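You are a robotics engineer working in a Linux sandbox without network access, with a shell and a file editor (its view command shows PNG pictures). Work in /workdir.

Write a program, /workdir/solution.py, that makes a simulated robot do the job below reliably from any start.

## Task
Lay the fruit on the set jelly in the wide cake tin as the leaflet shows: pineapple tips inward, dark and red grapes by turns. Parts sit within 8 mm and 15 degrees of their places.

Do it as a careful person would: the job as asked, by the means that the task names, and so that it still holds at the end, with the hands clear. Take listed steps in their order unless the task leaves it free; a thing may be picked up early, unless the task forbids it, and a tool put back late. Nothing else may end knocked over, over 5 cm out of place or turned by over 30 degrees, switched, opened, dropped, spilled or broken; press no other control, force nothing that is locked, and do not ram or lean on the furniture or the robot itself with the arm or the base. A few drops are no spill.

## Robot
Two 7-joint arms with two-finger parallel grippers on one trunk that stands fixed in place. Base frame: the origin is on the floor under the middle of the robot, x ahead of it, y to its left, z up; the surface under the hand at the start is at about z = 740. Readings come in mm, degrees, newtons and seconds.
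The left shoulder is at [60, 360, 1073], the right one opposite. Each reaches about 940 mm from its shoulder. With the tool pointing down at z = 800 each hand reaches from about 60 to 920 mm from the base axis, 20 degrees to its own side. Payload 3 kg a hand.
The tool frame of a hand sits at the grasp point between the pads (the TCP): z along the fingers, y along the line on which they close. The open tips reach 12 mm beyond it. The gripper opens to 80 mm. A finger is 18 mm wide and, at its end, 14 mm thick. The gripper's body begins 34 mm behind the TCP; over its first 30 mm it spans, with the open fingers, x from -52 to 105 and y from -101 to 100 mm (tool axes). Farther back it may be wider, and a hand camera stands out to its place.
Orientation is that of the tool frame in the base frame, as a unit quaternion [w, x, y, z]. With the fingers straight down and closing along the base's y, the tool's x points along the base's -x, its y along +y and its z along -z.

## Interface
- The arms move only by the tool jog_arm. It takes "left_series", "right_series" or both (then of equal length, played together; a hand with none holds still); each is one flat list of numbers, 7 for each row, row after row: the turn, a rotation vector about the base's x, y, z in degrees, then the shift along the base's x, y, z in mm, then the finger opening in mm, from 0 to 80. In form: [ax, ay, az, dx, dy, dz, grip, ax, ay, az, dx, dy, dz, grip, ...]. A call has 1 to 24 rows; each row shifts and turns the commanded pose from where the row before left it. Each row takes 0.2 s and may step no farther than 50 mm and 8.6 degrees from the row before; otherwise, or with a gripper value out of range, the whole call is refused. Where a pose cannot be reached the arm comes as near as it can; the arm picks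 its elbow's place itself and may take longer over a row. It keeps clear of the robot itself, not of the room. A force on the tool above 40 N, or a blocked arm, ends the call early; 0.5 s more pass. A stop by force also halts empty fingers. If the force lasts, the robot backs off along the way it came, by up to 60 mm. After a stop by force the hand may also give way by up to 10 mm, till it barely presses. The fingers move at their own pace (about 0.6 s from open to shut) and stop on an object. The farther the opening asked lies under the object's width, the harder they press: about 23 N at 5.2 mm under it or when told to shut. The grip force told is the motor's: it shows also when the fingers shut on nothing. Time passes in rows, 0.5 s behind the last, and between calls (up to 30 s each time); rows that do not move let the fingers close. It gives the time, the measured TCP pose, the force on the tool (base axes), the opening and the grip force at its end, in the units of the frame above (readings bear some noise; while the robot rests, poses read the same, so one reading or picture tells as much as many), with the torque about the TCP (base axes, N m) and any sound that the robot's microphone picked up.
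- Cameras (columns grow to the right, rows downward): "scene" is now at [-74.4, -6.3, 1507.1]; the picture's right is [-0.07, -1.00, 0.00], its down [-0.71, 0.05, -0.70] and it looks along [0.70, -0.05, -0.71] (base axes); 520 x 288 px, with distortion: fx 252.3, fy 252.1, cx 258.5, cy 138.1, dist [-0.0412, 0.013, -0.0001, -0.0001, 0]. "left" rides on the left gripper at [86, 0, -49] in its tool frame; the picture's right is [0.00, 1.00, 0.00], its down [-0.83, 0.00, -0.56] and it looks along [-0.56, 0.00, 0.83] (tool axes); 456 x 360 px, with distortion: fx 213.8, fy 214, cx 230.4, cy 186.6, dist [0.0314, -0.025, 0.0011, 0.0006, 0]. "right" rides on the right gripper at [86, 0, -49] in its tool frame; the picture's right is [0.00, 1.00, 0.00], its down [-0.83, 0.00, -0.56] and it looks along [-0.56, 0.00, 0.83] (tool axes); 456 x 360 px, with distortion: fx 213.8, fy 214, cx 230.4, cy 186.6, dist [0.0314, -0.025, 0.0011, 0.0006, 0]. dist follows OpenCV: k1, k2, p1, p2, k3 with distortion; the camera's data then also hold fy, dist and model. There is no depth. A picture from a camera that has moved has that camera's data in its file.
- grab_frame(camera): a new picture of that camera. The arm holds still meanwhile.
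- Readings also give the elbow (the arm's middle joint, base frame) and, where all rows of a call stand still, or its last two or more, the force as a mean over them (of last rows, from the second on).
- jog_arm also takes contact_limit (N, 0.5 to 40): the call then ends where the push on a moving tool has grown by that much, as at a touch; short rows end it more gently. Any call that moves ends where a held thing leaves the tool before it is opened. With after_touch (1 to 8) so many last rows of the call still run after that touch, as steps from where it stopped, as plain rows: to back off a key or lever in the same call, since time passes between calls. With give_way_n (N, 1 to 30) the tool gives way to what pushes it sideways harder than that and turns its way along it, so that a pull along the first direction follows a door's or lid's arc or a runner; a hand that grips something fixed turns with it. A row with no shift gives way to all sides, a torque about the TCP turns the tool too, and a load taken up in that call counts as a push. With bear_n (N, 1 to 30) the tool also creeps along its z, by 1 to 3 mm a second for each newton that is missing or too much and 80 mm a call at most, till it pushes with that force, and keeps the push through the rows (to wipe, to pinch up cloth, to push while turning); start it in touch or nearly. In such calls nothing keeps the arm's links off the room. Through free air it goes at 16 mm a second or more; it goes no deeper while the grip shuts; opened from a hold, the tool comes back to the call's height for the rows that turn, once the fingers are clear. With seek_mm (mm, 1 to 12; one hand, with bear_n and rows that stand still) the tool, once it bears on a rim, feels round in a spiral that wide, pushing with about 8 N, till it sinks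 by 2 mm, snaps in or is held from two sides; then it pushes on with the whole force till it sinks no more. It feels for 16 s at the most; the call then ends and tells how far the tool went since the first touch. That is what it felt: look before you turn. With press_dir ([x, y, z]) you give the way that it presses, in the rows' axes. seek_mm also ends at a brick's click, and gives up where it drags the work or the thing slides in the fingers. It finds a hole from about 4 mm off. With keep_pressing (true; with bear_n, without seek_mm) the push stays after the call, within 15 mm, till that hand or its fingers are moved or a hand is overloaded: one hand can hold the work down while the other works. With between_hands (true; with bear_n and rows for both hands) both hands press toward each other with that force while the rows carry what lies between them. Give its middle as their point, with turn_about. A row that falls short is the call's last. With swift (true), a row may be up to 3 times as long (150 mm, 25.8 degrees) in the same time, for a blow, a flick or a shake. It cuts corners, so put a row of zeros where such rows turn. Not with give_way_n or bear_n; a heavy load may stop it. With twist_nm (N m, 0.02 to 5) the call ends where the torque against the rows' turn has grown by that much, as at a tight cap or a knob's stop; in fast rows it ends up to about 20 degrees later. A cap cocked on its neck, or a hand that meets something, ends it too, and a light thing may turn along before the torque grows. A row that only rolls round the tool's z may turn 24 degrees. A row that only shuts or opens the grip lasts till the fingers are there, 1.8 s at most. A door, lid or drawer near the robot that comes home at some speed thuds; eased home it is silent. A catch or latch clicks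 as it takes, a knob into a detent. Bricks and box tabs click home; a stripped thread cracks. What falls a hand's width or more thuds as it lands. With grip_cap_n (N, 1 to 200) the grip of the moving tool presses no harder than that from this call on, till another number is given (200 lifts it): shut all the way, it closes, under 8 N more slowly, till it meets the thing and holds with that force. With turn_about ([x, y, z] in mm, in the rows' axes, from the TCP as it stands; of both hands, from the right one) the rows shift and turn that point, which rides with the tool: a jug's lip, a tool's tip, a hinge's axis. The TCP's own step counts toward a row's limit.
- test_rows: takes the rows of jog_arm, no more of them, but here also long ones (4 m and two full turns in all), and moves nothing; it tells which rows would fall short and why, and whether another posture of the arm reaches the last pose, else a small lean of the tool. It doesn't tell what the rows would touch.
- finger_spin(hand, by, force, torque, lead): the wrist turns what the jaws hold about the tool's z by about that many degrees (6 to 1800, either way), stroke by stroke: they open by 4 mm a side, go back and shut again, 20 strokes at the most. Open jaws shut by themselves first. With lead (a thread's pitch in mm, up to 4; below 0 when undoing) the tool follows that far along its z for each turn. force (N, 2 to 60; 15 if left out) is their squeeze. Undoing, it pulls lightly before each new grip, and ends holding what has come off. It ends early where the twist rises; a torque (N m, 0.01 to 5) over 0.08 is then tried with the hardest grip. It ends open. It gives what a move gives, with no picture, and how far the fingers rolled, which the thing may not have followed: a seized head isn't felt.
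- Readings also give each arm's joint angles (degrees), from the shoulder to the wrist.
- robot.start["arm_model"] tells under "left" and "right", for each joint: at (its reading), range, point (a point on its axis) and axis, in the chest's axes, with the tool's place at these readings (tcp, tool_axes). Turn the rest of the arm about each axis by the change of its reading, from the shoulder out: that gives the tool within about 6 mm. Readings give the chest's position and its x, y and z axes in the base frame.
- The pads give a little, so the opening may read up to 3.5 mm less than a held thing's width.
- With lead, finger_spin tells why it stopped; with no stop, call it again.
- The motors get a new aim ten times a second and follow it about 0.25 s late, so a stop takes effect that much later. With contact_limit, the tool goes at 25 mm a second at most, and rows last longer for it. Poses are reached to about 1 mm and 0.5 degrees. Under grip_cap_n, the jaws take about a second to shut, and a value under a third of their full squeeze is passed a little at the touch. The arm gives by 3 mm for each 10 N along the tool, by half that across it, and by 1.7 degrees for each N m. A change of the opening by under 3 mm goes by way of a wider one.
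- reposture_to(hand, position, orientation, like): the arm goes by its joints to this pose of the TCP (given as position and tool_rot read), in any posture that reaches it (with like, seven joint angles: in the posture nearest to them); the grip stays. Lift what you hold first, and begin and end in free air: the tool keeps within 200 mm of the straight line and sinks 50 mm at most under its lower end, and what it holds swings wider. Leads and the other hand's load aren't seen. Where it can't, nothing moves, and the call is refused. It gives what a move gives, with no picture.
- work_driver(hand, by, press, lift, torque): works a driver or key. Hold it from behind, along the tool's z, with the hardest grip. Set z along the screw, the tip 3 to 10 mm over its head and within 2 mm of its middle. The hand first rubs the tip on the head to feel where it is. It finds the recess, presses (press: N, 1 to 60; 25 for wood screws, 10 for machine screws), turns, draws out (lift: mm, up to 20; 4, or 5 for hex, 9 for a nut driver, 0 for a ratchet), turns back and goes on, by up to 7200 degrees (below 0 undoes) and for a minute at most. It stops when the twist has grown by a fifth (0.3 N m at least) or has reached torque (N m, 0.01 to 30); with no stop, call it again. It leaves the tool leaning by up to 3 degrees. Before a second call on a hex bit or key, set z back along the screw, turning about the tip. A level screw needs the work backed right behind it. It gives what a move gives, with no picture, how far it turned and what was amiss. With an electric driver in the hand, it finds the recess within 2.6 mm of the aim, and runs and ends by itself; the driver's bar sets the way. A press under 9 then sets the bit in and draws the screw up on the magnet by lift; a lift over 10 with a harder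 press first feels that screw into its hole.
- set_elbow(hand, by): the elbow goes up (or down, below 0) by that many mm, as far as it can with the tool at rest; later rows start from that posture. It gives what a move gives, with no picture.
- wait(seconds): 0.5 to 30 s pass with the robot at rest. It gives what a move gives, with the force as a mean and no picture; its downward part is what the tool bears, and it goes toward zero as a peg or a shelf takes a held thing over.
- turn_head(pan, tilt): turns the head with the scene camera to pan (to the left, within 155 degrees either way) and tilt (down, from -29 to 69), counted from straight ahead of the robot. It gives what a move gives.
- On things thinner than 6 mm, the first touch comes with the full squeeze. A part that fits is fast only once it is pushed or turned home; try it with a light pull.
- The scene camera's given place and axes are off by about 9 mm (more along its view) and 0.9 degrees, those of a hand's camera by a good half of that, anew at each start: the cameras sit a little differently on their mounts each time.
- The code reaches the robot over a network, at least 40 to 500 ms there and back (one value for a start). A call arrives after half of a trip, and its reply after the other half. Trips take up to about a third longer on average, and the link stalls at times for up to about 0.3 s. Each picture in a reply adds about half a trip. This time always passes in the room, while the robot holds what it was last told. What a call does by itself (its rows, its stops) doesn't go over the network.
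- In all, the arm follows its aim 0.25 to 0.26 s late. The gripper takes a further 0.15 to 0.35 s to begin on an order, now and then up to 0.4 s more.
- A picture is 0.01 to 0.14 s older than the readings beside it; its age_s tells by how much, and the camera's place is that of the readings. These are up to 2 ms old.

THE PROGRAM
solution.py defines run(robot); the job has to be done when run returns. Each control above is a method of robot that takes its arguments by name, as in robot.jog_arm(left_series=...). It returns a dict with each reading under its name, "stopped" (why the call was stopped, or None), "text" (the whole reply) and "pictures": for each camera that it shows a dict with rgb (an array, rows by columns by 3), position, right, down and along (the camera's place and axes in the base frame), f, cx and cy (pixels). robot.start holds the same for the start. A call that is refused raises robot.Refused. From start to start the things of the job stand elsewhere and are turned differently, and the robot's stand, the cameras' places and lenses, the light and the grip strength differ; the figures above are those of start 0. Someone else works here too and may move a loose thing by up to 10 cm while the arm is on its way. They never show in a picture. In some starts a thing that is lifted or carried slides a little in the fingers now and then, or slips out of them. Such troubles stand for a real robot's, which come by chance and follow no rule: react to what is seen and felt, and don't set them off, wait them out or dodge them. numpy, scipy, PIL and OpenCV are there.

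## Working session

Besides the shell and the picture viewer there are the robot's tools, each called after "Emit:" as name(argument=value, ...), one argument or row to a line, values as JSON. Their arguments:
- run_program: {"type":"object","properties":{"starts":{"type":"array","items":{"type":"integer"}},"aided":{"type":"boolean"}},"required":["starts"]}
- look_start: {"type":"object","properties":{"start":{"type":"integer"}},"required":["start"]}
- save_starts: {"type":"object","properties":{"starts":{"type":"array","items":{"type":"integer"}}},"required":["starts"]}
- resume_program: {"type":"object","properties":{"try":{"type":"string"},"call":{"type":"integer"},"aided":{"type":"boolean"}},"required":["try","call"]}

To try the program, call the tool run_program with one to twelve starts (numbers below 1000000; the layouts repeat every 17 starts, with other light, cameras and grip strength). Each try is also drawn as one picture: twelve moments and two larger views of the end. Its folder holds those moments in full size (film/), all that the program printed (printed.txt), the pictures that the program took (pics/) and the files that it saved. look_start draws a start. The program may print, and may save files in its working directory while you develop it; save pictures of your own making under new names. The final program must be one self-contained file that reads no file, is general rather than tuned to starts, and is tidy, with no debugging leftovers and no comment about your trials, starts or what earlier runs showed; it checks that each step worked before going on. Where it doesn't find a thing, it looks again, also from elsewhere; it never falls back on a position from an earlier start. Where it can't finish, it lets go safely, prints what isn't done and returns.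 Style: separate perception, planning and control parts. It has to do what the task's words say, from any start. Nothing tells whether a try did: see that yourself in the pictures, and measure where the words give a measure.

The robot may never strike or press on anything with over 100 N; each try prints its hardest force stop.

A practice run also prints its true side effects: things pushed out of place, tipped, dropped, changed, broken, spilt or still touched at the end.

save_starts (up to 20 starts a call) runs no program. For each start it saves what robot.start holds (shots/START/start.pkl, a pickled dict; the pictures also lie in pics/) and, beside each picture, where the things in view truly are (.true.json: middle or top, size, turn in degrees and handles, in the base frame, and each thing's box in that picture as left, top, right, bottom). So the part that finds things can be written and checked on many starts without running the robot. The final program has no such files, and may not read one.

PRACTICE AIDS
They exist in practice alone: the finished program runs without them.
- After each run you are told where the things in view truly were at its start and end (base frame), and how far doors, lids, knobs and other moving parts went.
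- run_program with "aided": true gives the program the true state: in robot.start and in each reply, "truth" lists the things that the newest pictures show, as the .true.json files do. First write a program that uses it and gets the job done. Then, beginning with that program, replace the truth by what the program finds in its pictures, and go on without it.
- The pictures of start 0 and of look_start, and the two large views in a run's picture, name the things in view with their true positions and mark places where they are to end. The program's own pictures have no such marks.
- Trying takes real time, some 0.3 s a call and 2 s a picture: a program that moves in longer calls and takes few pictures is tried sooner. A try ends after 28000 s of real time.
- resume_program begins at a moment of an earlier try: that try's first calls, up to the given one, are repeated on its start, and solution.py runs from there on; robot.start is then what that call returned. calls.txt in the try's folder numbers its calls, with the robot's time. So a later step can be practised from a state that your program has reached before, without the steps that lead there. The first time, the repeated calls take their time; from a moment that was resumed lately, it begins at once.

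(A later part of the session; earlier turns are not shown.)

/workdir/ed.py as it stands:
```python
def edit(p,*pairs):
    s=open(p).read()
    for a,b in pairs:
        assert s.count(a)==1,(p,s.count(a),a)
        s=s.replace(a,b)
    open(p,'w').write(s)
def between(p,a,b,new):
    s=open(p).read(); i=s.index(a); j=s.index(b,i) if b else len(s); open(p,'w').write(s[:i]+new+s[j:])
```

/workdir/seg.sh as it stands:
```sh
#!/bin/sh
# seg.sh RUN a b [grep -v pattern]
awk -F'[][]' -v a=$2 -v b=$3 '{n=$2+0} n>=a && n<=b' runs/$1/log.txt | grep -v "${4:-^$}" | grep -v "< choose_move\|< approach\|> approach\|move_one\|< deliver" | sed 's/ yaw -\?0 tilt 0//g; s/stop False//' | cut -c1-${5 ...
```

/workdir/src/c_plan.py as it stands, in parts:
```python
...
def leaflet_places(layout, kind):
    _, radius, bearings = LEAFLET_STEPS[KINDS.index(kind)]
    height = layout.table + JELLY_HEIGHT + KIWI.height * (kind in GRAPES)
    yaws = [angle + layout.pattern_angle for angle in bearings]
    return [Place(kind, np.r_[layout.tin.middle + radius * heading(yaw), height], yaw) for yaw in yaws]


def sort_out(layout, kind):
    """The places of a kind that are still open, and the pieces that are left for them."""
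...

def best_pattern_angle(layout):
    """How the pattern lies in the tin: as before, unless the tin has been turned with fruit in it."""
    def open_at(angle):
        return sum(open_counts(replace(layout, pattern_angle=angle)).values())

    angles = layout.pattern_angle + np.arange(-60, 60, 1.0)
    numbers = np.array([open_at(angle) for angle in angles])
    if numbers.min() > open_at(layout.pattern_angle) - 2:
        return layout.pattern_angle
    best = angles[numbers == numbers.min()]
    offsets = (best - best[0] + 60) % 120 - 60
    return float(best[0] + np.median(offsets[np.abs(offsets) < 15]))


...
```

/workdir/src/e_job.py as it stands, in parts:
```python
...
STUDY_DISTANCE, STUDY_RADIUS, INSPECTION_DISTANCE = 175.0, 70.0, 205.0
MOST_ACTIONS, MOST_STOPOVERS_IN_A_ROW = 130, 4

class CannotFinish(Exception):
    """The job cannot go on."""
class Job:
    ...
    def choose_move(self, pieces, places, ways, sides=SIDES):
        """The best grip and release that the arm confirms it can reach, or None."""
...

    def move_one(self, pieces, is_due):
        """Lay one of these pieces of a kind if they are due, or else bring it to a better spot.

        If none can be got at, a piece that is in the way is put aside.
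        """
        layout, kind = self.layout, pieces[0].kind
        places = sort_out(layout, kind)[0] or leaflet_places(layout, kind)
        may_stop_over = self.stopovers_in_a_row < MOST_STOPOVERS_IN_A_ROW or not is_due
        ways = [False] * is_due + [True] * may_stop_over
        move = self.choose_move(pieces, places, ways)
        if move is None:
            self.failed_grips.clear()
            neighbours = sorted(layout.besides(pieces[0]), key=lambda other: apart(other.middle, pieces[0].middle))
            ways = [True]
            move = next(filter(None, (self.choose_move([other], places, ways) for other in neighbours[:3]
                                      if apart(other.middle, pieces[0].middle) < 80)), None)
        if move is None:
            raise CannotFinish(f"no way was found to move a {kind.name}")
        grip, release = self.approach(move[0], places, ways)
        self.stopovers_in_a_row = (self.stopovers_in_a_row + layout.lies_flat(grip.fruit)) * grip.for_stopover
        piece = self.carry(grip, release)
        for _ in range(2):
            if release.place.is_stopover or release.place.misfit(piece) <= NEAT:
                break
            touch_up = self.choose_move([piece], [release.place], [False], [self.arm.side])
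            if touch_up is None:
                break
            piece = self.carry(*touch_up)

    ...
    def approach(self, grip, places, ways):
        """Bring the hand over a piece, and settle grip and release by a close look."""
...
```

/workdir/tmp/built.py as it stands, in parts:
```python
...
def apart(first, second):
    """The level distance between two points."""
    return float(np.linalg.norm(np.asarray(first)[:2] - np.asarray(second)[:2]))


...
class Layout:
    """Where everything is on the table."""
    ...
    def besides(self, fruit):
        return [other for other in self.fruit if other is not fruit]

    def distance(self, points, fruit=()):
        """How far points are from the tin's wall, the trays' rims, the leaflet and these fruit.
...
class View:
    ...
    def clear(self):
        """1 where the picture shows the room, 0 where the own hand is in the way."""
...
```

```bash
cd /workdir; sed -n 330,662p src/b_percept.py
```

```text
    stations = (np.arange(number) + 0.5) / number * along[-1]
    side = np.searchsorted(along, stations) - 1
    share = ((stations - along[side]) / lengths[side])[:, None]
    spots = points[ring[side]] * (1 - share) + points[ring[side + 1]] * share
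    normals = np.c_[sides[side, 1], -sides[side, 0]] / lengths[side, None]
    return spots, view.project(spots), normals


def find_edges(view, colour, pixels, normals, window):
    """How far along each normal the colour ends; also whether it does, and whether that is in sight."""
    steps = np.arange(-window - 2, window + 2.01, 0.5)
    probes = pixels[:, None] + normals[:, None] * steps[None, :, None]
    profile, contrast = sample(view.colours[colour], probes), sample(view.contrast(colour), probes)
    unhidden = sample(view.clear, probes) > 0.99
    for other in HIDING_COLOURS[colour]:
        unhidden &= sample(view.colours[other], probes) < 2.2 * COLOUR_THRESHOLD[other]
    inside, outside = profile[:, :-8], profile[:, 8:]
    unhidden = unhidden[:, :-8] & unhidden[:, 4:-4] & unhidden[:, 8:]
    fall, steps = contrast[:, 3:-5] - contrast[:, 5:-3], steps[4:-4]
    is_edge = unhidden & (inside > COLOUR_THRESHOLD[colour] * 0.8) & (outside < 0.5 * inside)
    merit = np.where(is_edge, fall * np.exp(-0.5 * (steps / window) ** 2), 0)
    rows, best = np.arange(len(pixels)), merit.argmax(axis=1).clip(1, len(steps) - 2)
    before, peak, after = (fall[rows, best + shift] for shift in (-1, 0, 1))
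    offsets = steps[best] + 0.5 * np.clip((after - before) / np.maximum(2 * (2 * peak - before - after), 1e-6), -1, 1)
    return offsets, merit[rows, best] > 0.01, unhidden[:, len(steps) // 2]


def fit_fruit(views, fruit, shifts, turns=(), search=6.0):
    """Move a fruit till its outline lies on the edges of its colour.

    It may shift along and turn about the given axes, each with a likely size.  Blur draws
    the edges of a colour inward, so their common inset is fitted along with the pose.
    """
    fruit = replace(fruit)
    likely = np.array([size for _, size in (*shifts, *turns)] + [EDGE_INSET_SPREAD])
    moved = np.zeros(len(likely))
    for stage in (1.0, 0.7, 0.4, 0.2, 0.0, 0.0):
        slopes, gaps, visible = [], [], 0
        for view in views:
            spots, pixels, normals = silhouette(view, fruit)
            pixels = pixels - normals * (EDGE_INSET[fruit.kind.colour] + moved[-1])
            window = np.ceil(max(2.0, stage * search * view.pixels_per_mm(fruit.middle)))
            offsets, found, unhidden = find_edges(view, fruit.kind.colour, pixels, normals, min(window, 40))
            motions = [axis for axis, _ in shifts]
            motions += [np.cross(axis, spots - fruit.middle) * np.radians(1) for axis, _ in turns]
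            here = view.project(spots)
            slope = [((view.project(spots + 0.1 * motion) - here) * normals).sum(1) * 10 for motion in motions]
            slopes.append(np.array(slope + [-np.ones(len(spots))]).T[found])
            gaps.append(offsets[found])
            visible += (unhidden | found).sum()
        slopes, gaps = np.vstack(slopes), np.concatenate(gaps)
        if len(gaps) < 6:
            return replace(fruit, support=0.0)
        step = np.zeros(len(likely))
        for tolerance in (window, window / 2, max(window / 4, 0.7)):
            weights = 0.25 / (1 + ((gaps - slopes @ step) / tolerance) ** 2)
            step = np.linalg.solve(slopes.T @ (slopes * weights[:, None]) + np.diag(likely ** -2.0),
                                   slopes.T @ (weights * gaps) - moved / likely ** 2)
        moved += step
        fruit.middle = fruit.middle + sum(axis * size for (axis, _), size in zip(shifts, step))
        for (axis, _), size in zip(turns, step[len(shifts):]):
            fruit.axes = turn(axis, size) @ fruit.axes
    tolerance = max(1.0, 0.8 * views[0].pixels_per_mm(fruit.middle))
    agreement = np.exp(-0.5 * ((gaps - slopes @ step) / tolerance) ** 2).sum()
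    fruit.support = float(agreement / max(visible, 28 * len(views)) * filling(views, fruit))
    fruit.sharpness = max(view.pixels_per_mm(fruit.middle) for view in views)
    return fruit


def filling(views, fruit):
    """1 if enough of the fruit's picture has its colour, less for a mere rim of it."""
    colour = fruit.kind.colour
    shares = []
    for view in views:
        body = view.hull_mask(fruit.points) & (view.clear > 0)
        shares.append((view.colours[colour][body] > COLOUR_THRESHOLD[colour]).sum() / max(body.sum(), 1))
    return min(1.0, max(shares) / 0.45)


def fit_lying(views, fruit, search=6.0, any_yaw=False):
    """Fit a fruit that lies flat; its height is known once the camera's mounting is."""
    shifts = [(X_AXIS, 30.0), (Y_AXIS, 30.0)] + ([] if views[0].camera.calibrated else [(Z_AXIS, 12.0)])
    if fruit.kind.is_round:
        return fit_fruit(views, fruit, shifts, search=search)
    starts = range(0, 360, 40) if any_yaw else (0,)
    return max((fit_fruit(views, replace(fruit, axes=turn(Z_AXIS, start) @ fruit.axes), shifts,
                          [(Z_AXIS, 60.0)], search) for start in starts), key=lambda fit: fit.support)


def unexplained(view, colour, known):
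    """The pixels of a colour that the known fruit do not account for."""
    mask = (view.colours[colour] > COLOUR_THRESHOLD[colour]) & (view.clear > 0)
    for fruit in known:
        if fruit.kind.colour == colour and view.shows(fruit.points) > 0:
            mask &= ~view.hull_mask(fruit.points, grow=2)
    return mask


def colour_patches(view, colour, known):
    """Masks of the connected patches among those pixels."""
    number, labels, stats, _ = cv2.connectedComponentsWithStats(unexplained(view, colour, known).astype(np.uint8))
    return [labels == label for label in range(1, number) if stats[label, cv2.CC_STAT_AREA] >= 10]


def patch_starts(patch):
    """Pixels from which to fit fruit to a patch: its middle, then the middles of its two ends."""
    pixels = np.argwhere(patch)[:, ::-1].astype(float)
    middle = pixels.mean(axis=0)
    lengthwise = (pixels - middle) @ np.linalg.eigh(np.cov(pixels.T))[1][:, 1]
    return [middle, pixels[lengthwise > 0].mean(axis=0), pixels[lengthwise <= 0].mean(axis=0)]


def in_sight(view, layout, point):
    """Whether a point is near and steep enough below a camera, and not behind tin or leaflet."""
    ray = view.position - point
    length = np.linalg.norm(ray)
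    if length > 560 or ray[2] < 0.42 * length:
        return False
    line = point + ray * np.arange(3, length, 2.0)[:, None] / length
    return bool(replace(layout, trays=[]).distance(line).min() > 0)


def fruit_seen_at(view, layout, pixel, kind):
    """The fruit of that kind whose middle this pixel would show, or None."""
    for floor in (JELLY_HEIGHT + KIWI.height, JELLY_HEIGHT, TRAY_FLOOR, 0.0):
        middle = view.on_level(pixel, layout.table + floor + kind.height / 2)[0]
        if layout.floor_at(middle, kind) > layout.table + floor - 1:
            return Fruit(kind, middle) if in_sight(view, layout, middle) else None
    return None


def find_fruit(view, layout, known=(), least_support=GOOD_FIT):
    """The fruit that a picture shows lying in the layout, besides the known ones."""
    found = []
    for colour in COLOUR_THRESHOLD:
        for patch in colour_patches(view, colour, known):
            fits = []
            for (attempt, pixel), kind in product(enumerate(patch_starts(patch)), KINDS):
                guess = fruit_seen_at(view, layout, pixel, kind) if kind.colour == colour else None
                if guess is None:
                    continue
                fullness = patch.sum() / max(view.hull_mask(guess.points).sum(), 1)
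                if (0.25 if attempt == 0 else 1.2) < fullness < 3.5:
                    fit = fit_lying([view], guess, search=0.5 * kind.radius, any_yaw=True)
                    covered = (patch & view.hull_mask(fit.points, grow=1)).sum() / patch.sum()
                    fits.append((fit.support * np.sqrt(covered), fit))
            for _, fit in sorted(fits, key=lambda pair: -pair[0]):
                if fit.support >= least_support and not any(overlap(fit, other) for other in (*found, *known)):
                    found.append(fit)
    return found


def overlap(first, second):
    """Whether two sightings must be of the same piece."""
    return (first.kind.colour == second.kind.colour
            and apart(first.middle, second.middle) < 0.42 * (first.kind.radius + second.kind.radius) + 6
            and min(first.top, second.top) - max(first.foot, second.foot) > 6)


def confirm(view, layout, fruit):
    """Whether a picture shows a piece lying about where it is supposed to; a sharp one corrects its place."""
    if not layout.lies_flat(fruit) or view.shows(fruit.points) < 0.6 or not in_sight(view, layout, fruit.middle):
        return False
    fit = fit_lying([view], fruit, search=5.0)
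    shift = apart(fit.middle, fruit.middle)
    if fit.support < GOOD_FIT or shift > 10:
        return False
    if fit.sharpness > (0.5 if shift > 4 else 1.0) * fruit.sharpness:
        fruit.middle, fruit.axes, fruit.support, fruit.sharpness = fit.middle, fit.axes, fit.support, fit.sharpness
    return True


def gather_fruit(layout, views):
    """Fill the layout with the fruit that the pictures show best, as many as the leaflet needs."""
    found = []
    for view in views:
        for fruit in found:
            confirm(view, layout, fruit)
        found += [fruit for fruit in find_fruit(view, layout, found) if view.shows(fruit.points) > 0.85]
    for fruit in sorted(found, key=lambda fruit: -fruit.support):
        if layout.lacks(fruit.kind):
            layout.fruit.append(fruit)


def leads(view, layout, kind):
    """Spots at which a picture shows about as much unexplained colour as a piece of that kind has."""
    for patch in colour_patches(view, kind.colour, layout.fruit):
        guess = fruit_seen_at(view, layout, patch_starts(patch)[0], kind)
        if (guess is not None and layout.beyond_work_area(guess.middle) < 160
                and 0.2 < patch.sum() / max(view.hull_mask(guess.points).sum(), 1) < 4):
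            yield guess.middle


# ---- Fruit in any posture, from several sides -----------------------------------

def postures(kind):
    """Axes that are spread over all the ways in which a piece can lie."""
    rings = ((0, 1), (35, 6), (80, 8)) + (() if kind.is_slice else ((120, 8), (160, 4)))
    return [turn(np.r_[heading(side), 0], tilt) @ turn(Z_AXIS, spin)
            for tilt, number in rings for side in np.arange(number) * 360 / number
            for spin in ((0,) if kind.is_round else range(0, 360, 60))]


def laid_flat(layout, fruit):
    """The piece as it would lie flat at its place."""
    height = layout.floor_at(fruit.middle, fruit.kind) + fruit.kind.height / 2
    return Fruit(fruit.kind, np.r_[fruit.middle[:2], height], turn(Z_AXIS, fruit.yaw))


def fit_posture(views, layout, guess):
    """The pose near a guess that fits the pictures best: lying flat, unless another is clearly better."""
    kind, search = guess.kind, 0.5 * guess.kind.radius
    lying = fit_lying(views, laid_flat(layout, guess), search, any_yaw=True)
    shifts, turns = [(axis, 15.0) for axis in np.eye(3)], [(axis, 40.0) for axis in np.eye(3)]
    fits = [fit_fruit(views, Fruit(kind, guess.middle, axes), shifts, turns, search) for axes in postures(kind)]
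    fits = [fit_fruit(views, fit, shifts, turns, 3.0) for fit in sorted(fits, key=lambda fit: -fit.support)[:4]]
    best = max((fit for fit in fits if fit.foot > layout.floor_at(fit.middle) - 4),
               key=lambda fit: fit.support, default=lying)
    if best.support < lying.support + 0.08:
        return lying
    if kind.is_slice and best.tilt > 90:
        best.axes = best.axes * (1, -1, -1)
    flat = laid_flat(layout, best)
    if best.tilt < 11 and abs(best.middle[2] - flat.middle[2]) < 3.5:
        return fit_lying(views, flat, 3.0)
    best.middle = best.middle + Z_AXIS * max(0.0, layout.floor_at(best.middle) - best.foot)
    return best


def densest_spot(views, layout, colour, centre, radius, passed):
    """The point round a centre at which the pictures agree most on unexplained colour, or None."""
    levels = grid(centre[:2], radius, 3.0)
    levels = levels[np.linalg.norm(levels - centre[:2], axis=1) < radius]
    points = np.stack([np.c_[levels, np.full(len(levels), layout.table + z)] for z in range(6, 72, 4)])
    votes, seen = np.zeros((2, *points.shape[:2]))
    for view in views:
        mask = unexplained(view, colour, layout.fruit).astype(np.float32)
        pixels = view.project(points)
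        votes += sample(cv2.GaussianBlur(mask, (0, 0), 4 * view.pixels_per_mm(centre)), pixels)
        seen += sample(view.clear, pixels)
    density = votes / np.maximum(seen, 2)
    for spot in passed:
        density[np.linalg.norm(points - spot, axis=-1) < 14] = 0
    if density.max() < 0.4:
        return None
    peak = points[np.unravel_index(density.argmax(), density.shape)]
    return points[(density > 0.9 * density.max()) & (np.linalg.norm(points - peak, axis=-1) < 16)].mean(axis=0)


def review(layout, views, centre, radius):
    """Settle, from pictures taken from several sides, which pieces lie round a point and how."""
    def views_of(fruit):
        return [view for view in views if view.shows(fruit.points) > 0.5]

    def admit(fit, least_support):
        is_borne = fit.foot < layout.floor_at(fit.middle) + 5 or layout.distance(
            np.vstack([fit.points, fit.middle - Z_AXIS * fit.kind.height / 2]), layout.fruit).min() < 9
        if (fit.support > least_support and is_borne and apart(fit.middle, centre) < radius + 10
                and len(views_of(fit)) > 1 and not any(overlap(fit, other) for other in layout.fruit)):
            layout.fruit.append(replace(fit, is_studied=True))

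    known = [fruit for fruit in layout.fruit if apart(fruit.middle, centre) < radius and len(views_of(fruit)) > 1]
    layout.fruit = [fruit for fruit in layout.fruit if fruit not in known]
    for fruit in sorted(known, key=lambda fruit: fruit.foot):
        fit = fit_lying(views_of(fruit), laid_flat(layout, fruit), search=5.0)
        if fruit.tilt > 1 or fit.support < SURE_FIT or np.linalg.norm(fit.middle - fruit.middle) > 3:
            fit = fit_posture(views_of(fruit), layout, fruit)
        admit(fit, FAINT_FIT if np.linalg.norm(fit.middle - fruit.middle) < 4 else GOOD_FIT)
    for colour in COLOUR_THRESHOLD:
        passed = []
        while len(passed) < 10 and (spot := densest_spot(views, layout, colour, centre, radius, passed)) is not None:
            passed.append(spot)
            guesses = [Fruit(kind, spot) for kind in KINDS if kind.colour == colour]
            fits = [fit_posture(views_of(guess), layout, guess) for guess in guesses if len(views_of(guess)) > 1]
            for fit in sorted(fits, key=lambda fit: -fit.support):
                admit(fit, FAIR_FIT if layout.lacks(fit.kind) else SURE_FIT)


# ---- The cameras' mounting --------------------------------------------------------

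def group_sightings(sightings, within):
    """Gather (view, fruit) pairs into one list for each piece of fruit, the best seen first."""
    groups = []
    for view, fruit in sorted(sightings, key=lambda s: -s[1].support * s[0].pixels_per_mm(s[1].middle)):
        near = [group for group in groups if group[0][1].kind is fruit.kind
                and apart(group[0][1].middle, fruit.middle) < within and all(view is not v for v, _ in group)]
        if near:
            min(near, key=lambda group: apart(group[0][1].middle, fruit.middle)).append((view, fruit))
        else:
            groups.append([(view, fruit)])
    return groups


def calibrate(camera, views, layout, heights_known):
    """Find the camera's mounting error from fruit seen from several sides.

    Returns how far above their supposed height the fruit lie, or None if too little was seen.
    """
    if not heights_known:
        camera.shift, camera.twist, camera.calibrated = np.zeros(3), np.zeros(3), False
    for within in (10.0,) if heights_known else (40.0, 18.0, 10.0):
        for view in views:
            view.remount()
        sightings = [(view, fruit) for view in views for fruit in find_fruit(view, layout, least_support=0.65)
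                     if view.shows(fruit.points) > 0.9]
        groups = [group for group in group_sightings(sightings, within) if len(group) >= 2]
        if len({id(view) for group in groups for view, _ in group}) < len(views) - 2:
            return None
        seen = [(view, index, view.project(fruit.middle))
                for index, group in enumerate(groups) for view, fruit in group]
        by_view = [(view, [index for v, index, _ in seen if v is view], [pixel for v, _, pixel in seen if v is view])
                   for view in views]
        guesses = np.array([np.median([fruit.middle for _, fruit in group], axis=0) for group in groups])

        def misfit(values):
            camera.shift, camera.twist, places = values[:3], values[3:6], values[6:].reshape(-1, 3)
            errors = [camera.shift / 30, camera.twist / 3, (places - guesses)[:, 2] / (2 if heights_known else 30)]
            for view, indices, pixels in by_view:
                view.remount()
                if indices:
                    errors.append((view.project(places[indices]) - pixels).ravel())
            return np.concatenate(errors)

        best = least_squares(misfit, np.r_[camera.shift, camera.twist, guesses.ravel()],
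                             loss="soft_l1", f_scale=0.4, max_nfev=40)
        camera.calibrated = True
        pixel_errors = misfit(best.x)[6 + len(groups):]
    if np.percentile(np.abs(pixel_errors), 80) > 1.0:
        return None
    rises = (best.x[6:].reshape(-1, 3) - guesses)[:, 2]
    return float(np.median(np.repeat(rises, [len(group) - 1 for group in groups])))
```

```bash
cd /workdir; ./seg.sh 027_start207 545 700 "grab\|test_rows" 200 | head -120
```

```text
[ 545   836.3] > take Grip(left red[484.2, 90.4, 748.2] s0.98 P[484.2, 90.4, 754.7] y-150 l0 b0 open 37.0 )
[ 546   838.0]    jog left 4 [482.8, 91.0, 829.6] w 36.8 F [0.2, -0.7, 0.0] 
[ 547   842.1]    jog left 6 [484.4, 89.6, 756.3] w 36.8 F [0.0, 0.4, 0.5] 
[ 548   846.1]    jog left 4 [484.3, 89.5, 756.3] w 19.0 F [0.3, 0.1, -0.5] 
[ 549   847.4]    jog left 4 [484.8, 90.5, 830.1] w 19.0 F [0.4, 1.0, 0.9] 
[ 550   849.4]    jog left 7 [659.1, 229.1, 829.2] w 19.0 F [-0.8, 0.6, -0.8] 
[ 550   849.4] FAULT drop red grape half P[697.4, 260.5, 830.2] y-141 l-0 b0
[ 551   850.8]    jog left 4 [697.2, 260.8, 830.9] w 29.0 F [-0.8, 0.1, 0.1] 
[ 552   853.7]    jog left 4 [697.0, 261.0, 831.4] w 0.0 F [-0.8, -0.4, -1.0] 
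[ 553   855.3]    jog left 4 [697.0, 261.0, 831.4] w 7.9 F [1.0, -0.4, -0.5] 
[ 553   855.3] > study [697.0, 261.0, 831.4]
[ 555   857.0]    jog left 3 [705.3, 268.4, 859.1] w 80.0 F [-0.3, 0.1, 0.6] 
[ 556   857.0]    TRUTH pineapple wedge (691.0, 246.0, 763.0) -59.0 0
[ 556   857.0]    TRUTH red grape half (680.0, 213.0, 765.0) 56.0 100
[ 558   861.1]    jog left 17 [687.4, 264.8, 861.2] w 80.0 F [-0.1, -0.4, -0.6] 
[ 561   865.3]    jog left 17 [698.3, 249.6, 859.9] w 80.0 F [0.4, 0.2, 0.1] 
[ 562   865.3] REVIEW 3 [697.0, 261.0, 764.2] tin Footing([652.0, 310.0] 0.0 s0.25) cpu 2.0
[ 562   865.3]       strawberry[651.9, 308.4, 775.2] yaw -25 tilt 0 s0.94
[ 562   865.3]       pineapple[725.9, 312.0, 763.7] yaw -2 tilt 0 s0.80
[ 562   865.3]       pineapple[691.2, 244.7, 763.7] yaw -57 tilt 0 s0.75
[ 562   865.3]       kiwi[651.7, 238.2, 762.2] yaw -50 tilt 0 s0.77
[ 562   865.3]       kiwi[711.7, 272.3, 762.2] yaw 87 tilt 0 s0.81
[ 562   865.3]       dark[650.4, 236.4, 776.2] yaw -60 tilt 0 s0.87
[ 562   865.3]       red[679.7, 212.1, 766.3] yaw 70 tilt 95 s0.83
[ 562   865.3] > inspect_tin
[ 562   865.3] > find_tin
[ 564   869.0]    jog left 4 [656.1, 283.6, 879.1] w 80.0 F [-0.2, -0.1, -0.4] 
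[ 567   873.1]    jog left 17 [625.3, 318.3, 874.9] w 80.0 F [0.6, -0.3, 0.3] 
[ 570   877.3]    jog left 17 [674.9, 328.8, 876.9] w 80.0 F [0.3, -0.5, -0.9] 
[ 571   877.3] < find_tin [View, View, View]
[ 571   877.3] REVIEW 3 [652.3, 310.3, 756.2] tin Footing([652.3, 310.3] 0.0 s0.25) cpu 1.8
[ 571   877.3]       pineapple[575.4, 309.7, 763.7] yaw 180 tilt 0 s0.76
[ 571   877.3]       pineapple[614.9, 243.8, 763.7] yaw -119 tilt 0 s0.73
[ 571   877.3]       pineapple[614.9, 376.4, 763.7] yaw 121 tilt 0 s0.79
[ 571   877.3]       pineapple[688.9, 372.5, 763.7] yaw 59 tilt 0 s0.81
[ 571   877.3]       kiwi[590.9, 345.5, 762.2] yaw -10 tilt 0 s0.85
[ 571   877.3]       kiwi[591.0, 274.4, 762.2] yaw -10 tilt 0 s0.85
[ 571   877.3]       kiwi[714.4, 344.8, 762.2] yaw 10 tilt 0 s0.79
[ 571   877.3]       kiwi[650.5, 381.4, 762.2] yaw 50 tilt 0 s0.80
[ 571   877.3]       strawberry[651.9, 308.4, 775.2] yaw -25 tilt 0 s0.96
[ 571   877.3]       pineapple[726.3, 311.3, 763.7] yaw -3 tilt 0 s0.77
[ 571   877.3]       pineapple[691.3, 246.1, 763.7] yaw -60 tilt 0 s0.79
[ 571   877.3]       kiwi[651.6, 238.5, 762.2] yaw -50 tilt 0 s0.75
[ 571   877.3]       kiwi[711.7, 272.4, 762.2] yaw 87 tilt 0 s0.81
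[ 571   877.3]       red[680.1, 212.5, 765.9] yaw -160 tilt 103 s0.86
[ 571   877.3]       dark[590.4, 345.5, 776.2] yaw -20 tilt 0 s0.87
[ 571   877.3]       dark[714.7, 345.6, 776.2] yaw -30 tilt 0 s0.94
[ 571   877.3]       dark[650.5, 236.5, 776.2] yaw -60 tilt 0 s0.88
[ 574   885.9]    jog left 12 [677.0, 211.6, 830.0] w 44.0 F [0.8, -1.1, 0.0] 
[ 575   885.9]    confirm False red[680.1, 212.5, 765.9] yaw -160 tilt 103 s0.86 -> red[680.1, 212.5, 765.9] yaw -160 tilt 103 s0.86
[ 575   885.9]    confirm True pineapple[614.9, 243.8, 763.7] yaw -119 tilt 0 s0.73 -> pineapple[615.1, 244.0, 763.7] yaw -119 tilt 0 s0.74
[ 575   885.9]    confirm True pineapple[691.3, 246.1, 763.7] yaw -60 tilt 0 s0.79 -> pineapple[691.3, 245.8, 763.7] yaw -61 tilt 0 s0.79
[ 575   885.9]    confirm True kiwi[651.6, 238.5, 762.2] yaw -50 tilt 0 s0.75 -> kiwi[652.2, 238.5, 762.2] yaw -50 tilt 0 s0.69
[ 575   885.9]    confirm True kiwi[711.7, 272.4, 762.2] yaw 87 tilt 0 s0.81 -> kiwi[712.3, 272.7, 762.2] yaw 87 tilt 0 s0.85
[ 575   885.9]    confirm True dark[650.5, 236.5, 776.2] yaw -60 tilt 0 s0.88 -> dark[650.5, 236.8, 776.2] yaw -60 tilt 0 s0.99
[ 577   885.9] > take Grip(left red[680.1, 212.5, 765.9] yaw -160 tilt 103 s0.86 P[678.1, 211.9, 783.5] y-75 l42 b0 open 33.0 stop True)
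[ 578   890.2]    jog left 4 [677.0, 212.0, 830.1] w 32.9 F [0.4, 1.2, 0.1] 
[ 579   893.2]    jog left 5 [678.7, 212.5, 784.8] w 32.9 F [-0.8, -0.5, 0.1] 
[ 580   896.0]    jog left 4 [679.6, 214.4, 788.4] w 3.6 F [-0.3, 6.0, 8.8] 
[ 580   896.0] ! take the fingers did not get the red grape half
[ 581   899.2]    jog left 4 [680.1, 216.3, 790.2] w 12.0 F [-0.5, 0.4, 0.4] 
[ 582   900.4]    jog left 3 [680.1, 212.3, 821.4] w 12.0 F [-0.4, -1.0, 0.4] 
[ 582   900.4] > study [679.6, 214.4, 788.4]
[ 583   901.6]    jog left 3 [679.2, 211.1, 831.0] w 12.0 F [0.1, -0.5, 0.0] 
[ 585   904.6]    jog left 12 [689.9, 222.5, 862.3] w 80.1 F [-0.2, -0.6, 0.3] 
[ 586   904.6]    TRUTH red grape half (679.0, 212.0, 765.0) 66.0 100
[ 588   908.7]    jog left 17 [667.6, 217.4, 859.1] w 80.1 F [-0.2, -0.3, -0.4] 
[ 591   912.5]    jog left 15 [678.2, 203.3, 861.5] w 80.1 F [0.3, -0.3, 0.9] 
[ 592   912.5]    TRUTH dark grape half (651.0, 237.0, 776.0) 37.0 0
[ 592   912.5] REVIEW 3 [679.6, 214.4, 764.2] tin Footing([652.3, 310.3] 0.0 s0.25) cpu 1.6
[ 592   912.5]       pineapple[615.1, 244.0, 763.7] yaw -119 tilt 0 s0.74
[ 592   912.5]       pineapple[691.2, 244.8, 763.7] yaw -55 tilt 0 s0.71
[ 592   912.5]       kiwi[652.1, 238.1, 762.2] yaw -50 tilt 0 s0.77
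[ 592   912.5]       kiwi[711.7, 272.4, 762.2] yaw 87 tilt 0 s0.85
[ 592   912.5]       red[678.6, 211.6, 766.1] yaw 74 tilt 98 s0.76
[ 592   912.5]       dark[650.6, 236.7, 776.2] yaw -60 tilt 0 s0.90
[ 592   912.5] > inspect_tin
[ 592   912.5] > find_tin
[ 594   915.8]    jog left 4 [645.4, 282.8, 875.9] w 80.1 F [-0.1, 0.7, -0.9] 
[ 597   920.0]    jog left 17 [632.3, 329.0, 878.7] w 80.1 F [0.1, 0.2, 1.0] 
[ 600   924.1]    jog left 17 [678.5, 319.8, 876.2] w 80.1 F [0.1, 0.1, 0.2] 
[ 601   924.1] < find_tin [View, View, View]
[ 601   924.1] REVIEW 3 [652.3, 310.0, 756.2] tin Footing([652.3, 310.0] 0.0 s0.25) cpu 1.7
[ 601   924.1]       pineapple[575.5, 310.2, 763.7] yaw -179 tilt 0 s0.75
[ 601   924.1]       pineapple[614.6, 243.8, 763.7] yaw -119 tilt 0 s0.78
[ 601   924.1]       pineapple[615.3, 376.5, 763.7] yaw 123 tilt 0 s0.82
[ 601   924.1]       pineapple[689.3, 372.7, 763.7] yaw 60 tilt 0 s0.79
[ 601   924.1]       kiwi[590.6, 345.3, 762.2] yaw -10 tilt 0 s0.81
[ 601   924.1]       kiwi[591.1, 274.2, 762.2] yaw -10 tilt 0 s0.83
[ 601   924.1]       kiwi[714.3, 345.2, 762.2] yaw 10 tilt 0 s0.79
[ 601   924.1]       kiwi[650.5, 381.5, 762.2] yaw 50 tilt 0 s0.80
[ 601   924.1]       strawberry[652.0, 308.5, 775.2] yaw -25 tilt 0 s0.97
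[ 601   924.1]       pineapple[726.2, 311.3, 763.7] yaw -2 tilt 0 s0.80
[ 601   924.1]       pineapple[691.1, 245.0, 763.7] yaw -57 tilt 0 s0.77
[ 601   924.1]       kiwi[651.9, 238.5, 762.2] yaw -50 tilt 0 s0.81
[ 601   924.1]       kiwi[712.0, 272.7, 762.2] yaw 87 tilt 0 s0.79
[ 601   924.1]       red[679.0, 211.5, 765.8] yaw 75 tilt 103 s0.90
[ 601   924.1]       dark[590.3, 345.5, 776.2] yaw -20 tilt 0 s0.79
[ 601   924.1]       dark[714.8, 345.7, 776.2] yaw -30 tilt 0 s0.92
[ 601   924.1]       dark[650.5, 236.4, 776.2] yaw -60 tilt 0 s0.92
[ 604   935.3]    jog left 14 [677.7, 211.5, 829.5] w 40.0 F [-0.1, -0.5, 0.0] 
[ 605   935.3]    confirm False red[679.0, 211.5, 765.8] yaw 75 tilt 103 s0.90 -> red[679.0, 211.5, 765.8] yaw 75 tilt 103 s0.90
[ 605   935.3]    confirm True pineapple[614.6, 243.8, 763.7] yaw -119 tilt 0 s0.78 -> pineapple[613.5, 243.9, 763.7] yaw -122 tilt 0 s0.83
[ 605   935.3]    confirm True pineapple[691.1, 245.0, 763.7] yaw -57 tilt 0 s0.77 -> pineapple[691.6, 245.0, 763.7] yaw -61 tilt 0 s0.80
[ 605   935.3]    confirm True kiwi[651.9, 238.5, 762.2] yaw -50 tilt 0 s0.81 -> kiwi[651.9, 238.3, 762.2] yaw -50 tilt 0 s0.78
[ 605   935.3]    confirm True kiwi[712.0, 272.7, 762.2] yaw 87 tilt 0 s0.79 -> kiwi[712.0, 272.6, 762.2] yaw 87 tilt 0 s0.88
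[ 605   935.3]    confirm True dark[650.5, 236.4, 776.2] yaw -60 tilt 0 s0.92 -> dark[650.4, 236.6, 776.2] yaw -60 tilt 0 s0.99
[ 607   935.3] > take Grip(left red[679.0, 211.5, 765.8] yaw 75 tilt 103 s0.90 P[676.9, 210.9, 783.5] y-75 l30 b0 open 25.0 stop True)
[ 608   941.4]    jog left 4 [677.7, 211.5, 829.4] w 25.0 F [0.1, 0.6, -0.1] 
[ 609   944.4]    jog left 5 [677.0, 210.0, 784.8] w 25.0 F [0.0, -0.8, -0.3] 
[ 610   947.5]    jog left 4 [676.7, 209.9, 784.4] w 0.2 F [0.0, 0.6, -0.1] 
[ 610   947.5] ! take the fingers did not get the red grape half
[ 611   949.3]    jog left 4 [676.7, 209.8, 784.4] w 7.9 F [-0.5, 0.7, 0.7] 
[ 612   950.4]    jog left 3 [676.5, 211.5, 829.8] w 7.9 F [-0.2, 0.2, 0.5] 
[ 612   950.4] > study [676.7, 209.9, 784.4]
[ 614   953.3]    jog left 11 [686.0, 217.3, 859.5] w 79.6 F [0.4, -0.6, 0.0] 
[ 615   953.3]    TRUTH pineapple wedge (692.0, 246.0, 763.0) -59.0 0
[ 615   953.3]    TRUTH red grape half (678.0, 221.0, 765.0) 70.0 100
[ 617   957.4]    jog left 17 [664.9, 213.0, 861.1] w 79.6 F [-0.3, -0.9, 1.0] 
[ 620   961.1]    jog left 15 [675.1, 198.4, 859.0] w 79.6 F [-0.1, -0.5, 0.0] 
```

```bash
cd /workdir; ./seg.sh 027_start207 890 945 "test_rows" 260 | head -70; ls runs/027_start207/pics | tail -5; ls runs/027_start207/pics | wc -l
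```

```text
[ 890  1538.3]    jog left 3 [677.2, 211.9, 831.5] w 28.8 F [-0.3, 0.5, -0.6] 
[ 890  1538.3] > study [675.1, 213.5, 787.9]
[ 892  1541.7]    jog left 14 [683.8, 221.6, 859.9] w 79.5 F [0.2, 0.0, -0.4] 
[ 895  1545.9]    jog left 17 [663.9, 216.9, 859.5] w 79.5 F [0.5, 0.2, 0.4] 
[ 898  1549.6]    jog left 15 [673.4, 200.3, 860.6] w 79.5 F [-0.2, 0.6, -0.4] 
[ 899  1549.6] REVIEW 3 [675.1, 213.5, 764.2] tin Footing([652.0, 310.0] 0.0 s0.28) cpu 1.7
[ 899  1549.6]       pineapple[615.1, 243.7, 763.7] yaw -121 tilt 0 s0.79
[ 899  1549.6]       kiwi[711.6, 272.2, 762.2] yaw 87 tilt 0 s0.83
[ 899  1549.6]       pineapple[691.4, 245.5, 763.7] yaw -54 tilt 0 s0.75
[ 899  1549.6]       kiwi[652.0, 238.2, 762.2] yaw -50 tilt 0 s0.76
[ 899  1549.6]       red[678.0, 212.8, 765.0] yaw 98 tilt 130 s0.79
[ 899  1549.6]       dark[650.6, 236.8, 776.2] yaw -60 tilt 0 s0.91
[ 899  1549.6] > inspect_tin
[ 899  1549.6] > find_tin
[ 901  1553.0]    jog left 4 [645.8, 283.1, 875.9] w 79.5 F [-1.0, 0.0, -0.6] 
[ 904  1557.2]    jog left 17 [631.5, 326.4, 878.1] w 79.5 F [-0.1, -0.1, -0.3] 
[ 907  1561.3]    jog left 17 [678.8, 321.1, 875.7] w 79.5 F [-1.2, -0.7, 0.3] 
[ 908  1561.3] < find_tin [View, View, View]
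[ 908  1561.3] REVIEW 3 [652.0, 310.0, 756.2] tin Footing([652.0, 310.0] 0.0 s0.26) cpu 3.1
[ 908  1561.3]       pineapple[575.7, 310.0, 763.7] yaw -179 tilt 0 s0.74
[ 908  1561.3]       pineapple[615.1, 376.4, 763.7] yaw 123 tilt 0 s0.83
[ 908  1561.3]       pineapple[689.2, 372.5, 763.7] yaw 61 tilt 0 s0.79
[ 908  1561.3]       kiwi[590.6, 345.2, 762.2] yaw -10 tilt 0 s0.82
[ 908  1561.3]       kiwi[591.1, 274.2, 762.2] yaw -10 tilt 0 s0.84
[ 908  1561.3]       kiwi[714.2, 344.9, 762.2] yaw 10 tilt 0 s0.81
[ 908  1561.3]       kiwi[650.5, 381.3, 762.2] yaw 50 tilt 0 s0.82
[ 908  1561.3]       strawberry[651.9, 308.4, 775.2] yaw -25 tilt 0 s0.98
[ 908  1561.3]       pineapple[726.0, 310.9, 763.7] yaw -3 tilt 0 s0.82
[ 908  1561.3]       pineapple[614.4, 244.0, 763.7] yaw -121 tilt 0 s0.78
[ 908  1561.3]       kiwi[711.8, 272.5, 762.2] yaw 87 tilt 0 s0.79
[ 908  1561.3]       pineapple[691.3, 245.4, 763.7] yaw -57 tilt 0 s0.71
[ 908  1561.3]       kiwi[651.9, 238.3, 762.2] yaw -50 tilt 0 s0.84
[ 908  1561.3]       red[677.9, 212.1, 765.1] yaw 21 tilt 131 s0.85
[ 908  1561.3]       dark[590.4, 345.3, 776.2] yaw -20 tilt 0 s0.81
[ 908  1561.3]       dark[714.8, 345.4, 776.2] yaw -30 tilt 0 s0.93
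[ 908  1561.3]       dark[650.5, 236.3, 776.2] yaw -60 tilt 0 s0.95
[ 911  1577.9]    jog left 6 [676.6, 212.7, 829.8] w 62.7 F [-0.8, -0.1, 0.9] 
[ 912  1577.9]    confirm False red[677.9, 212.1, 765.1] yaw 21 tilt 131 s0.85 -> red[677.9, 212.1, 765.1] yaw 21 tilt 131 s0.85
[ 912  1577.9]    confirm True pineapple[614.4, 244.0, 763.7] yaw -121 tilt 0 s0.78 -> pineapple[614.4, 244.0, 763.7] yaw -121 tilt 0 s0.78
[ 912  1577.9]    confirm True kiwi[711.8, 272.5, 762.2] yaw 87 tilt 0 s0.79 -> kiwi[712.2, 271.8, 762.2] yaw 87 tilt 0 s0.91
[ 912  1577.9]    confirm True pineapple[691.3, 245.4, 763.7] yaw -57 tilt 0 s0.71 -> pineapple[691.6, 245.5, 763.7] yaw -56 tilt 0 s0.80
[ 912  1577.9]    confirm True kiwi[651.9, 238.3, 762.2] yaw -50 tilt 0 s0.84 -> kiwi[651.9, 238.3, 762.2] yaw -50 tilt 0 s0.82
[ 912  1577.9]    confirm True dark[650.5, 236.3, 776.2] yaw -60 tilt 0 s0.95 -> dark[649.7, 237.0, 776.2] yaw -60 tilt 0 s0.75
[ 914  1577.9] > take Grip(left red[677.9, 212.1, 765.1] yaw 21 tilt 131 s0.85 P[677.9, 213.2, 782.7] y-180 l-14 b0 open 25.0 stop True)
[ 915  1587.8]    jog left 4 [676.6, 212.7, 829.8] w 24.3 F [0.3, 0.1, -0.4] 
[ 916  1590.4]    jog left 5 [677.3, 215.0, 792.7] w 24.3 F [-0.4, 0.7, 1.4] STOP stopped in row 3 (left hand): the force on the tool passed its limit at 40 N (the readings are from after the 
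[ 916  1590.4] ! take the fingers met something on their way down
[ 917  1591.5]    jog left 3 [677.8, 214.3, 829.8] w 24.3 F [-0.7, 0.2, -0.6] 
[ 917  1591.5] > study [677.3, 215.0, 792.7]
[ 919  1593.0]    jog left 4 [688.6, 215.3, 859.1] w 79.9 F [0.1, 0.7, -0.1] 
[ 922  1597.1]    jog left 17 [670.8, 226.5, 861.6] w 79.9 F [-0.4, -0.6, -0.6] 
[ 925  1601.2]    jog left 17 [671.3, 203.1, 860.5] w 79.9 F [0.1, 0.0, -0.4] 
[ 926  1601.2] REVIEW 3 [677.3, 215.0, 764.2] tin Footing([652.0, 310.0] 0.0 s0.26) cpu 0.5
[ 926  1601.2]       pineapple[614.6, 243.3, 763.7] yaw -119 tilt 0 s0.80
[ 926  1601.2]       kiwi[711.7, 272.1, 762.2] yaw 87 tilt 0 s0.79
[ 926  1601.2]       pineapple[691.9, 245.7, 763.7] yaw -57 tilt 0 s0.77
[ 926  1601.2]       kiwi[651.7, 238.1, 762.2] yaw -50 tilt 0 s0.81
[ 926  1601.2]       red[677.9, 212.6, 764.8] yaw 169 tilt 134 s0.84
[ 926  1601.2]       dark[650.4, 236.6, 776.2] yaw -60 tilt 0 s0.95
[ 926  1601.2] > inspect_tin
[ 926  1601.2] > find_tin
[ 928  1603.5]    jog left 4 [636.7, 285.3, 873.9] w 79.9 F [0.3, 0.1, -1.1] 
[ 931  1607.6]    jog left 17 [639.5, 334.5, 880.1] w 79.9 F [-0.3, -0.1, 0.4] 
[ 934  1611.7]    jog left 17 [680.4, 312.2, 876.7] w 79.9 F [0.4, 0.3, -0.3] 
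[ 935  1611.7] < find_tin [View, View, View]
[ 935  1611.7] REVIEW 3 [652.0, 310.0, 756.2] tin Footing([652.0, 310.0] 0.0 s0.28) cpu 1.8
[ 935  1611.7]       pineapple[575.3, 310.2, 763.7] yaw 180 tilt 0 s0.79
[ 935  1611.7]       pineapple[614.6, 376.0, 763.7] yaw 122 tilt 0 s0.82
[ 935  1611.7]       pineapple[689.3, 372.7, 763.7] yaw 60 tilt 0 s0.77
[ 935  1611.7]       kiwi[590.2, 345.1, 762.2] yaw -10 tilt 0 s0.81
990_left.png
993_left.json
993_left.png
996_left.json
996_left.png
634
```

```bash
cd /workdir; cp -r src keep/src_1830; cat > /tmp/e.py <<'EOF'
from ed import edit, between
between("src/e_job.py", '    def move_one(self, pieces, is_due):', '        grip, release = self.approach(move[0], places, ways)',
'''    def move_one(self, pieces, is_due):
        """Lay one of these pieces of a kind if they are due, or else bring it to a better spot.

        If none can be got at, or the fingers keep missing, a piece that is in the way is put aside.
        """
        layout, kind = self.layout, pieces[0].kind
        places = sort_out(layout, kind)[0] or leaflet_places(layout, kind)
        may_stop_over = self.stopovers_in_a_row < MOST_STOPOVERS_IN_A_ROW or not is_due
        misses = sum(apart(grip.fruit.middle, pieces[0].middle) < 30 for grip in self.failed_grips)
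        directly = [(pieces, [False] * is_due + [True] * may_stop_over)]
        making_room = [([other], [True]) for other in neighbours(layout, pieces[0])]
        for candidates, ways in directly + making_room if misses < MOST_MISSES else making_room + directly:
            if move := self.choose_move(candidates, places, ways):
                break
        else:
            raise CannotFinish(f"no way was found to move a {kind.name}")
        if candidates is not pieces:
            self.failed_grips.clear()
''')
edit("src/e_job.py", ("MOST_ACTIONS, MOST_STOPOVERS_IN_A_ROW = 130, 4", "MOST_ACTIONS, MOST_STOPOVERS_IN_A_ROW, MOST_MISSES = 130, 4, 4"))
edit("src/c_plan.py", ('''def best_pattern_angle(layout):''', '''def neighbours(layout, fruit):
    """The three pieces that leave the fingers the least room at this one, the closest first."""
    gaps = {other: Layout().distance(fruit.points, [other]).min() for other in layout.besides(fruit)}
    return [other for other in sorted(gaps, key=gaps.get)[:3] if gaps[other] < 45]


def best_pattern_angle(layout):'''))
EOF
cat ed.py; PYTHONPATH=. python3 /tmp/e.py; grep -n "def move_one" -A34 src/e_job.py; cat src/z_debug.py
```

```text
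def edit(p,*pairs):
    s=open(p).read()
    for a,b in pairs:
        assert s.count(a)==1,(p,s.count(a),a)
        s=s.replace(a,b)
    open(p,'w').write(s)
def between(p,a,b,new):
    s=open(p).read(); i=s.index(a); j=s.index(b,i) if b else len(s); open(p,'w').write(s[:i]+new+s[j:])
183:    def move_one(self, pieces, is_due):
184-        """Lay one of these pieces of a kind if they are due, or else bring it to a better spot.
185-
186-        If none can be got at, or the fingers keep missing, a piece that is in the way is put aside.
187-        """
188-        layout, kind = self.layout, pieces[0].kind
189-        places = sort_out(layout, kind)[0] or leaflet_places(layout, kind)
190-        may_stop_over = self.stopovers_in_a_row < MOST_STOPOVERS_IN_A_ROW or not is_due
191-        misses = sum(apart(grip.fruit.middle, pieces[0].middle) < 30 for grip in self.failed_grips)
192-        directly = [(pieces, [False] * is_due + [True] * may_stop_over)]
193-        making_room = [([other], [True]) for other in neighbours(layout, pieces[0])]
194-        for candidates, ways in directly + making_room if misses < MOST_MISSES else making_room + directly:
195-            if move := self.choose_move(candidates, places, ways):
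196-                break
197-        else:
198-            raise CannotFinish(f"no way was found to move a {kind.name}")
199-        if candidates is not pieces:
200-            self.failed_grips.clear()
201-        grip, release = self.approach(move[0], places, ways)
202-        self.stopovers_in_a_row = (self.stopovers_in_a_row + layout.lies_flat(grip.fruit)) * grip.for_stopover
203-        piece = self.carry(grip, release)
204-        for _ in range(2):
205-            if release.place.is_stopover or release.place.misfit(piece) <= NEAT:
206-                break
207-            touch_up = self.choose_move([piece], [release.place], [False], [self.arm.side])
208-            if touch_up is None:
209-                break
210-            piece = self.carry(*touch_up)
211-
212-    # ---- Taking and laying a piece ----------------------------------------------------
213-
214-    def approach(self, grip, places, ways):
215-        """Bring the hand over a piece, and settle grip and release by a close look."""
216-        layout, arm, fruit = self.layout, self.arm, grip.fruit
217-        self.travel(hover(layout, grip.pose), grip.opening)


# ---------------------------------------------------------------- debug harness
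import pickle as _pickle, time as _time, traceback as _traceback
_LOG = []
_TAPE = []
_NOW = [0.0]
def log(*a):
    _LOG.append(f"[{len(_TAPE):4d} {_NOW[0]:7.1f}] " + " ".join(str(x) for x in a))
def _f(x):
    if isinstance(x, Fruit): return f"{x.kind.name.split()[0]}{np.round(x.middle,1).tolist()} yaw {x.yaw:.0f} tilt {x.tilt:.0f} s{x.support:.2f}"
    if isinstance(x, Pose): return f"P{np.round(x.position,1).tolist()} y{x.yaw:.0f} l{x.lean:.0f} b{x.bank:.0f}"
    if isinstance(x, Grip): return f"Grip({x.side} {_f(x.fruit)} {_f(x.pose)} open {x.opening} stop {x.for_stopover})"
    if isinstance(x, Release): return f"Release({_f(x.place)} {_f(x.pose)} open {x.opening})"
    if isinstance(x, Place): return f"Place({np.round(x.foot,1).tolist()} {x.yaw:.0f}{' stopover' if x.is_stopover else ''})"
    if isinstance(x, Footing): return f"Footing({np.round(x.middle,1).tolist()} {x.yaw:.1f} s{x.support:.2f})"
    if isinstance(x, Arm): return x.side
    if isinstance(x, (View, Layout)): return type(x).__name__
    if isinstance(x, Kind): return x.name
    if isinstance(x, (list, tuple)): return "[" + ", ".join(_f(y) for y in x[:3]) + (f" ..{len(x)}" if len(x) > 3 else "") + "]"
    if isinstance(x, (float, np.floating)): return f"{x:.2f}"
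    if isinstance(x, np.ndarray): return str(np.round(x, 1).tolist())
    return str(x)[:80]
_LIMIT = 1700
def _slim(r):
    r = dict(r)
    if r.get("pictures"): r["pictures"] = {k: {a: b for a, b in p.items() if a != "rgb"} for k, p in r["pictures"].items()}
    return r
class _Taped:
    def __init__(self, robot):
        self._r = robot; self.start = robot.start; self.Refused = robot.Refused
    def __getattr__(self, name):
        def call(**kw):
            try:
                r = getattr(self._r, name)(**kw)
            except self._r.Refused as e:
                _TAPE.append((name, kw, str(e))); log("REFUSED", name, str(e)[:200]); raise
            _TAPE.append((name, kw, _slim(r)))
            if _NOW[0] > _LIMIT: raise TimeoutError("debug limit")
            _NOW[0] = r.get("time", _NOW[0])
            if name == "jog_arm":
                side = "left" if "left_series" in kw else "right"
                if _VERBOSE or r["stopped"]:
                    log("   jog", side, len(kw[side + "_series"]) // 7, np.round(r[side + "_position"], 1).tolist(), "w", r[side + "_gripper_width"], "F", r[side + "_force"], "STOP " + str(r["stopped"])[:110].replace("the force on the tool changed by as much as was asked", "touch").split("; the comm")[0] if r["stopped"] else "")
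            if name == "grab_frame" and r.get("truth") and _JOB:
                _compare(r["truth"])
            if name == "test_rows" and "fall short" in r["text"]:
                log("   test_rows:", r["text"][:200].replace("\n", " "))
            return r
        return call
_JOB = []
_SEEN = {}
def _compare(truth):
    for t in truth:
        key = (t["name"], tuple(t["centre"]), t["yaw"], t["tilt"])
        if key not in _SEEN:
            _SEEN[key] = 1
            if len(_TAPE) > 60: log("   TRUTH", *key)
_init = Job.__init__
def _init2(self, robot):
    _init(self, robot); _JOB.append(self)
Job.__init__ = _init2
_VERBOSE = True
def _trace(owner, name, args=True):
    fn = getattr(owner, name) if owner else globals()[name]
    def wrapped(*a, **k):
        if args: log(">", name, *[_f(x) for x in a[1 if owner else 0:]])
        try: r = fn(*a, **k)
        except (Interrupted, CannotFinish) as e:
            log("!", name, e); raise
        if r is not None: log("<", name, _f(r))
        return r
    if owner: setattr(owner, name, wrapped)
    else: globals()[name] = wrapped
for _n in "survey calibrate study find_tin inspect_tin search move_one approach take deliver set_down put_aside withdraw".split(): _trace(Job, _n)
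_trace(Job, "choose_move", False)
_confirm = confirm
def confirm(view, layout, fruit):
    before = _f(fruit); r = _confirm(view, layout, fruit)
    if len(_TAPE) > 75: log("   confirm", r, before, "->", _f(fruit))
    return r
_hm = has_moved
def has_moved(*a):
    r = _hm(*a)
    if r: log("   has_moved")
    return r
_review = review
def review(layout, views, centre, radius):
    t = _time.process_time(); _review(layout, views, centre, radius)
    log("REVIEW", len(views), _f(centre), "tin", _f(layout.tin), "cpu %.1f" % (_time.process_time() - t))
    for f in layout.fruit:
        if apart(f.middle, centre) < radius + 10: log("     ", _f(f))
_dl = Job.deliver
def _dl2(self, release, was_askew):
    piece = _dl(self, release, was_askew)
    log("LAID", _f(piece), "want", _f(release.place), "misfit %.2f" % release.place.misfit(piece)); return piece
Job.deliver = _dl2
_run = run
def run(robot):
    taped = _Taped(robot)
    t0 = _time.process_time()
    if "truth" in robot.start and type(robot).__name__ != "Replay":
        robot.turn_head(pan=150, tilt=-20); robot.grab_frame(camera="scene")
    try:
        _run(taped)
    except TimeoutError:
        print("debug limit")
    except Exception:
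        log(_traceback.format_exc()); print(_traceback.format_exc()[-900:])
    finally:
        L = _JOB[0].layout
        log("END table", _f(L.table), "tin", _f(L.tin), "pattern", _f(L.pattern_angle))
        for f in L.fruit: log("END", _f(f))
        print(f"calls {len(_TAPE)} time {_NOW[0]:.0f} cpu {_time.process_time() - t0:.0f}")
        if type(robot).__name__ != "Replay":
            open("log.txt", "w").write("\n".join(_LOG) + "\n")
            _pickle.dump((_slim(robot.start), _TAPE), open("tape.pkl", "wb"))
```

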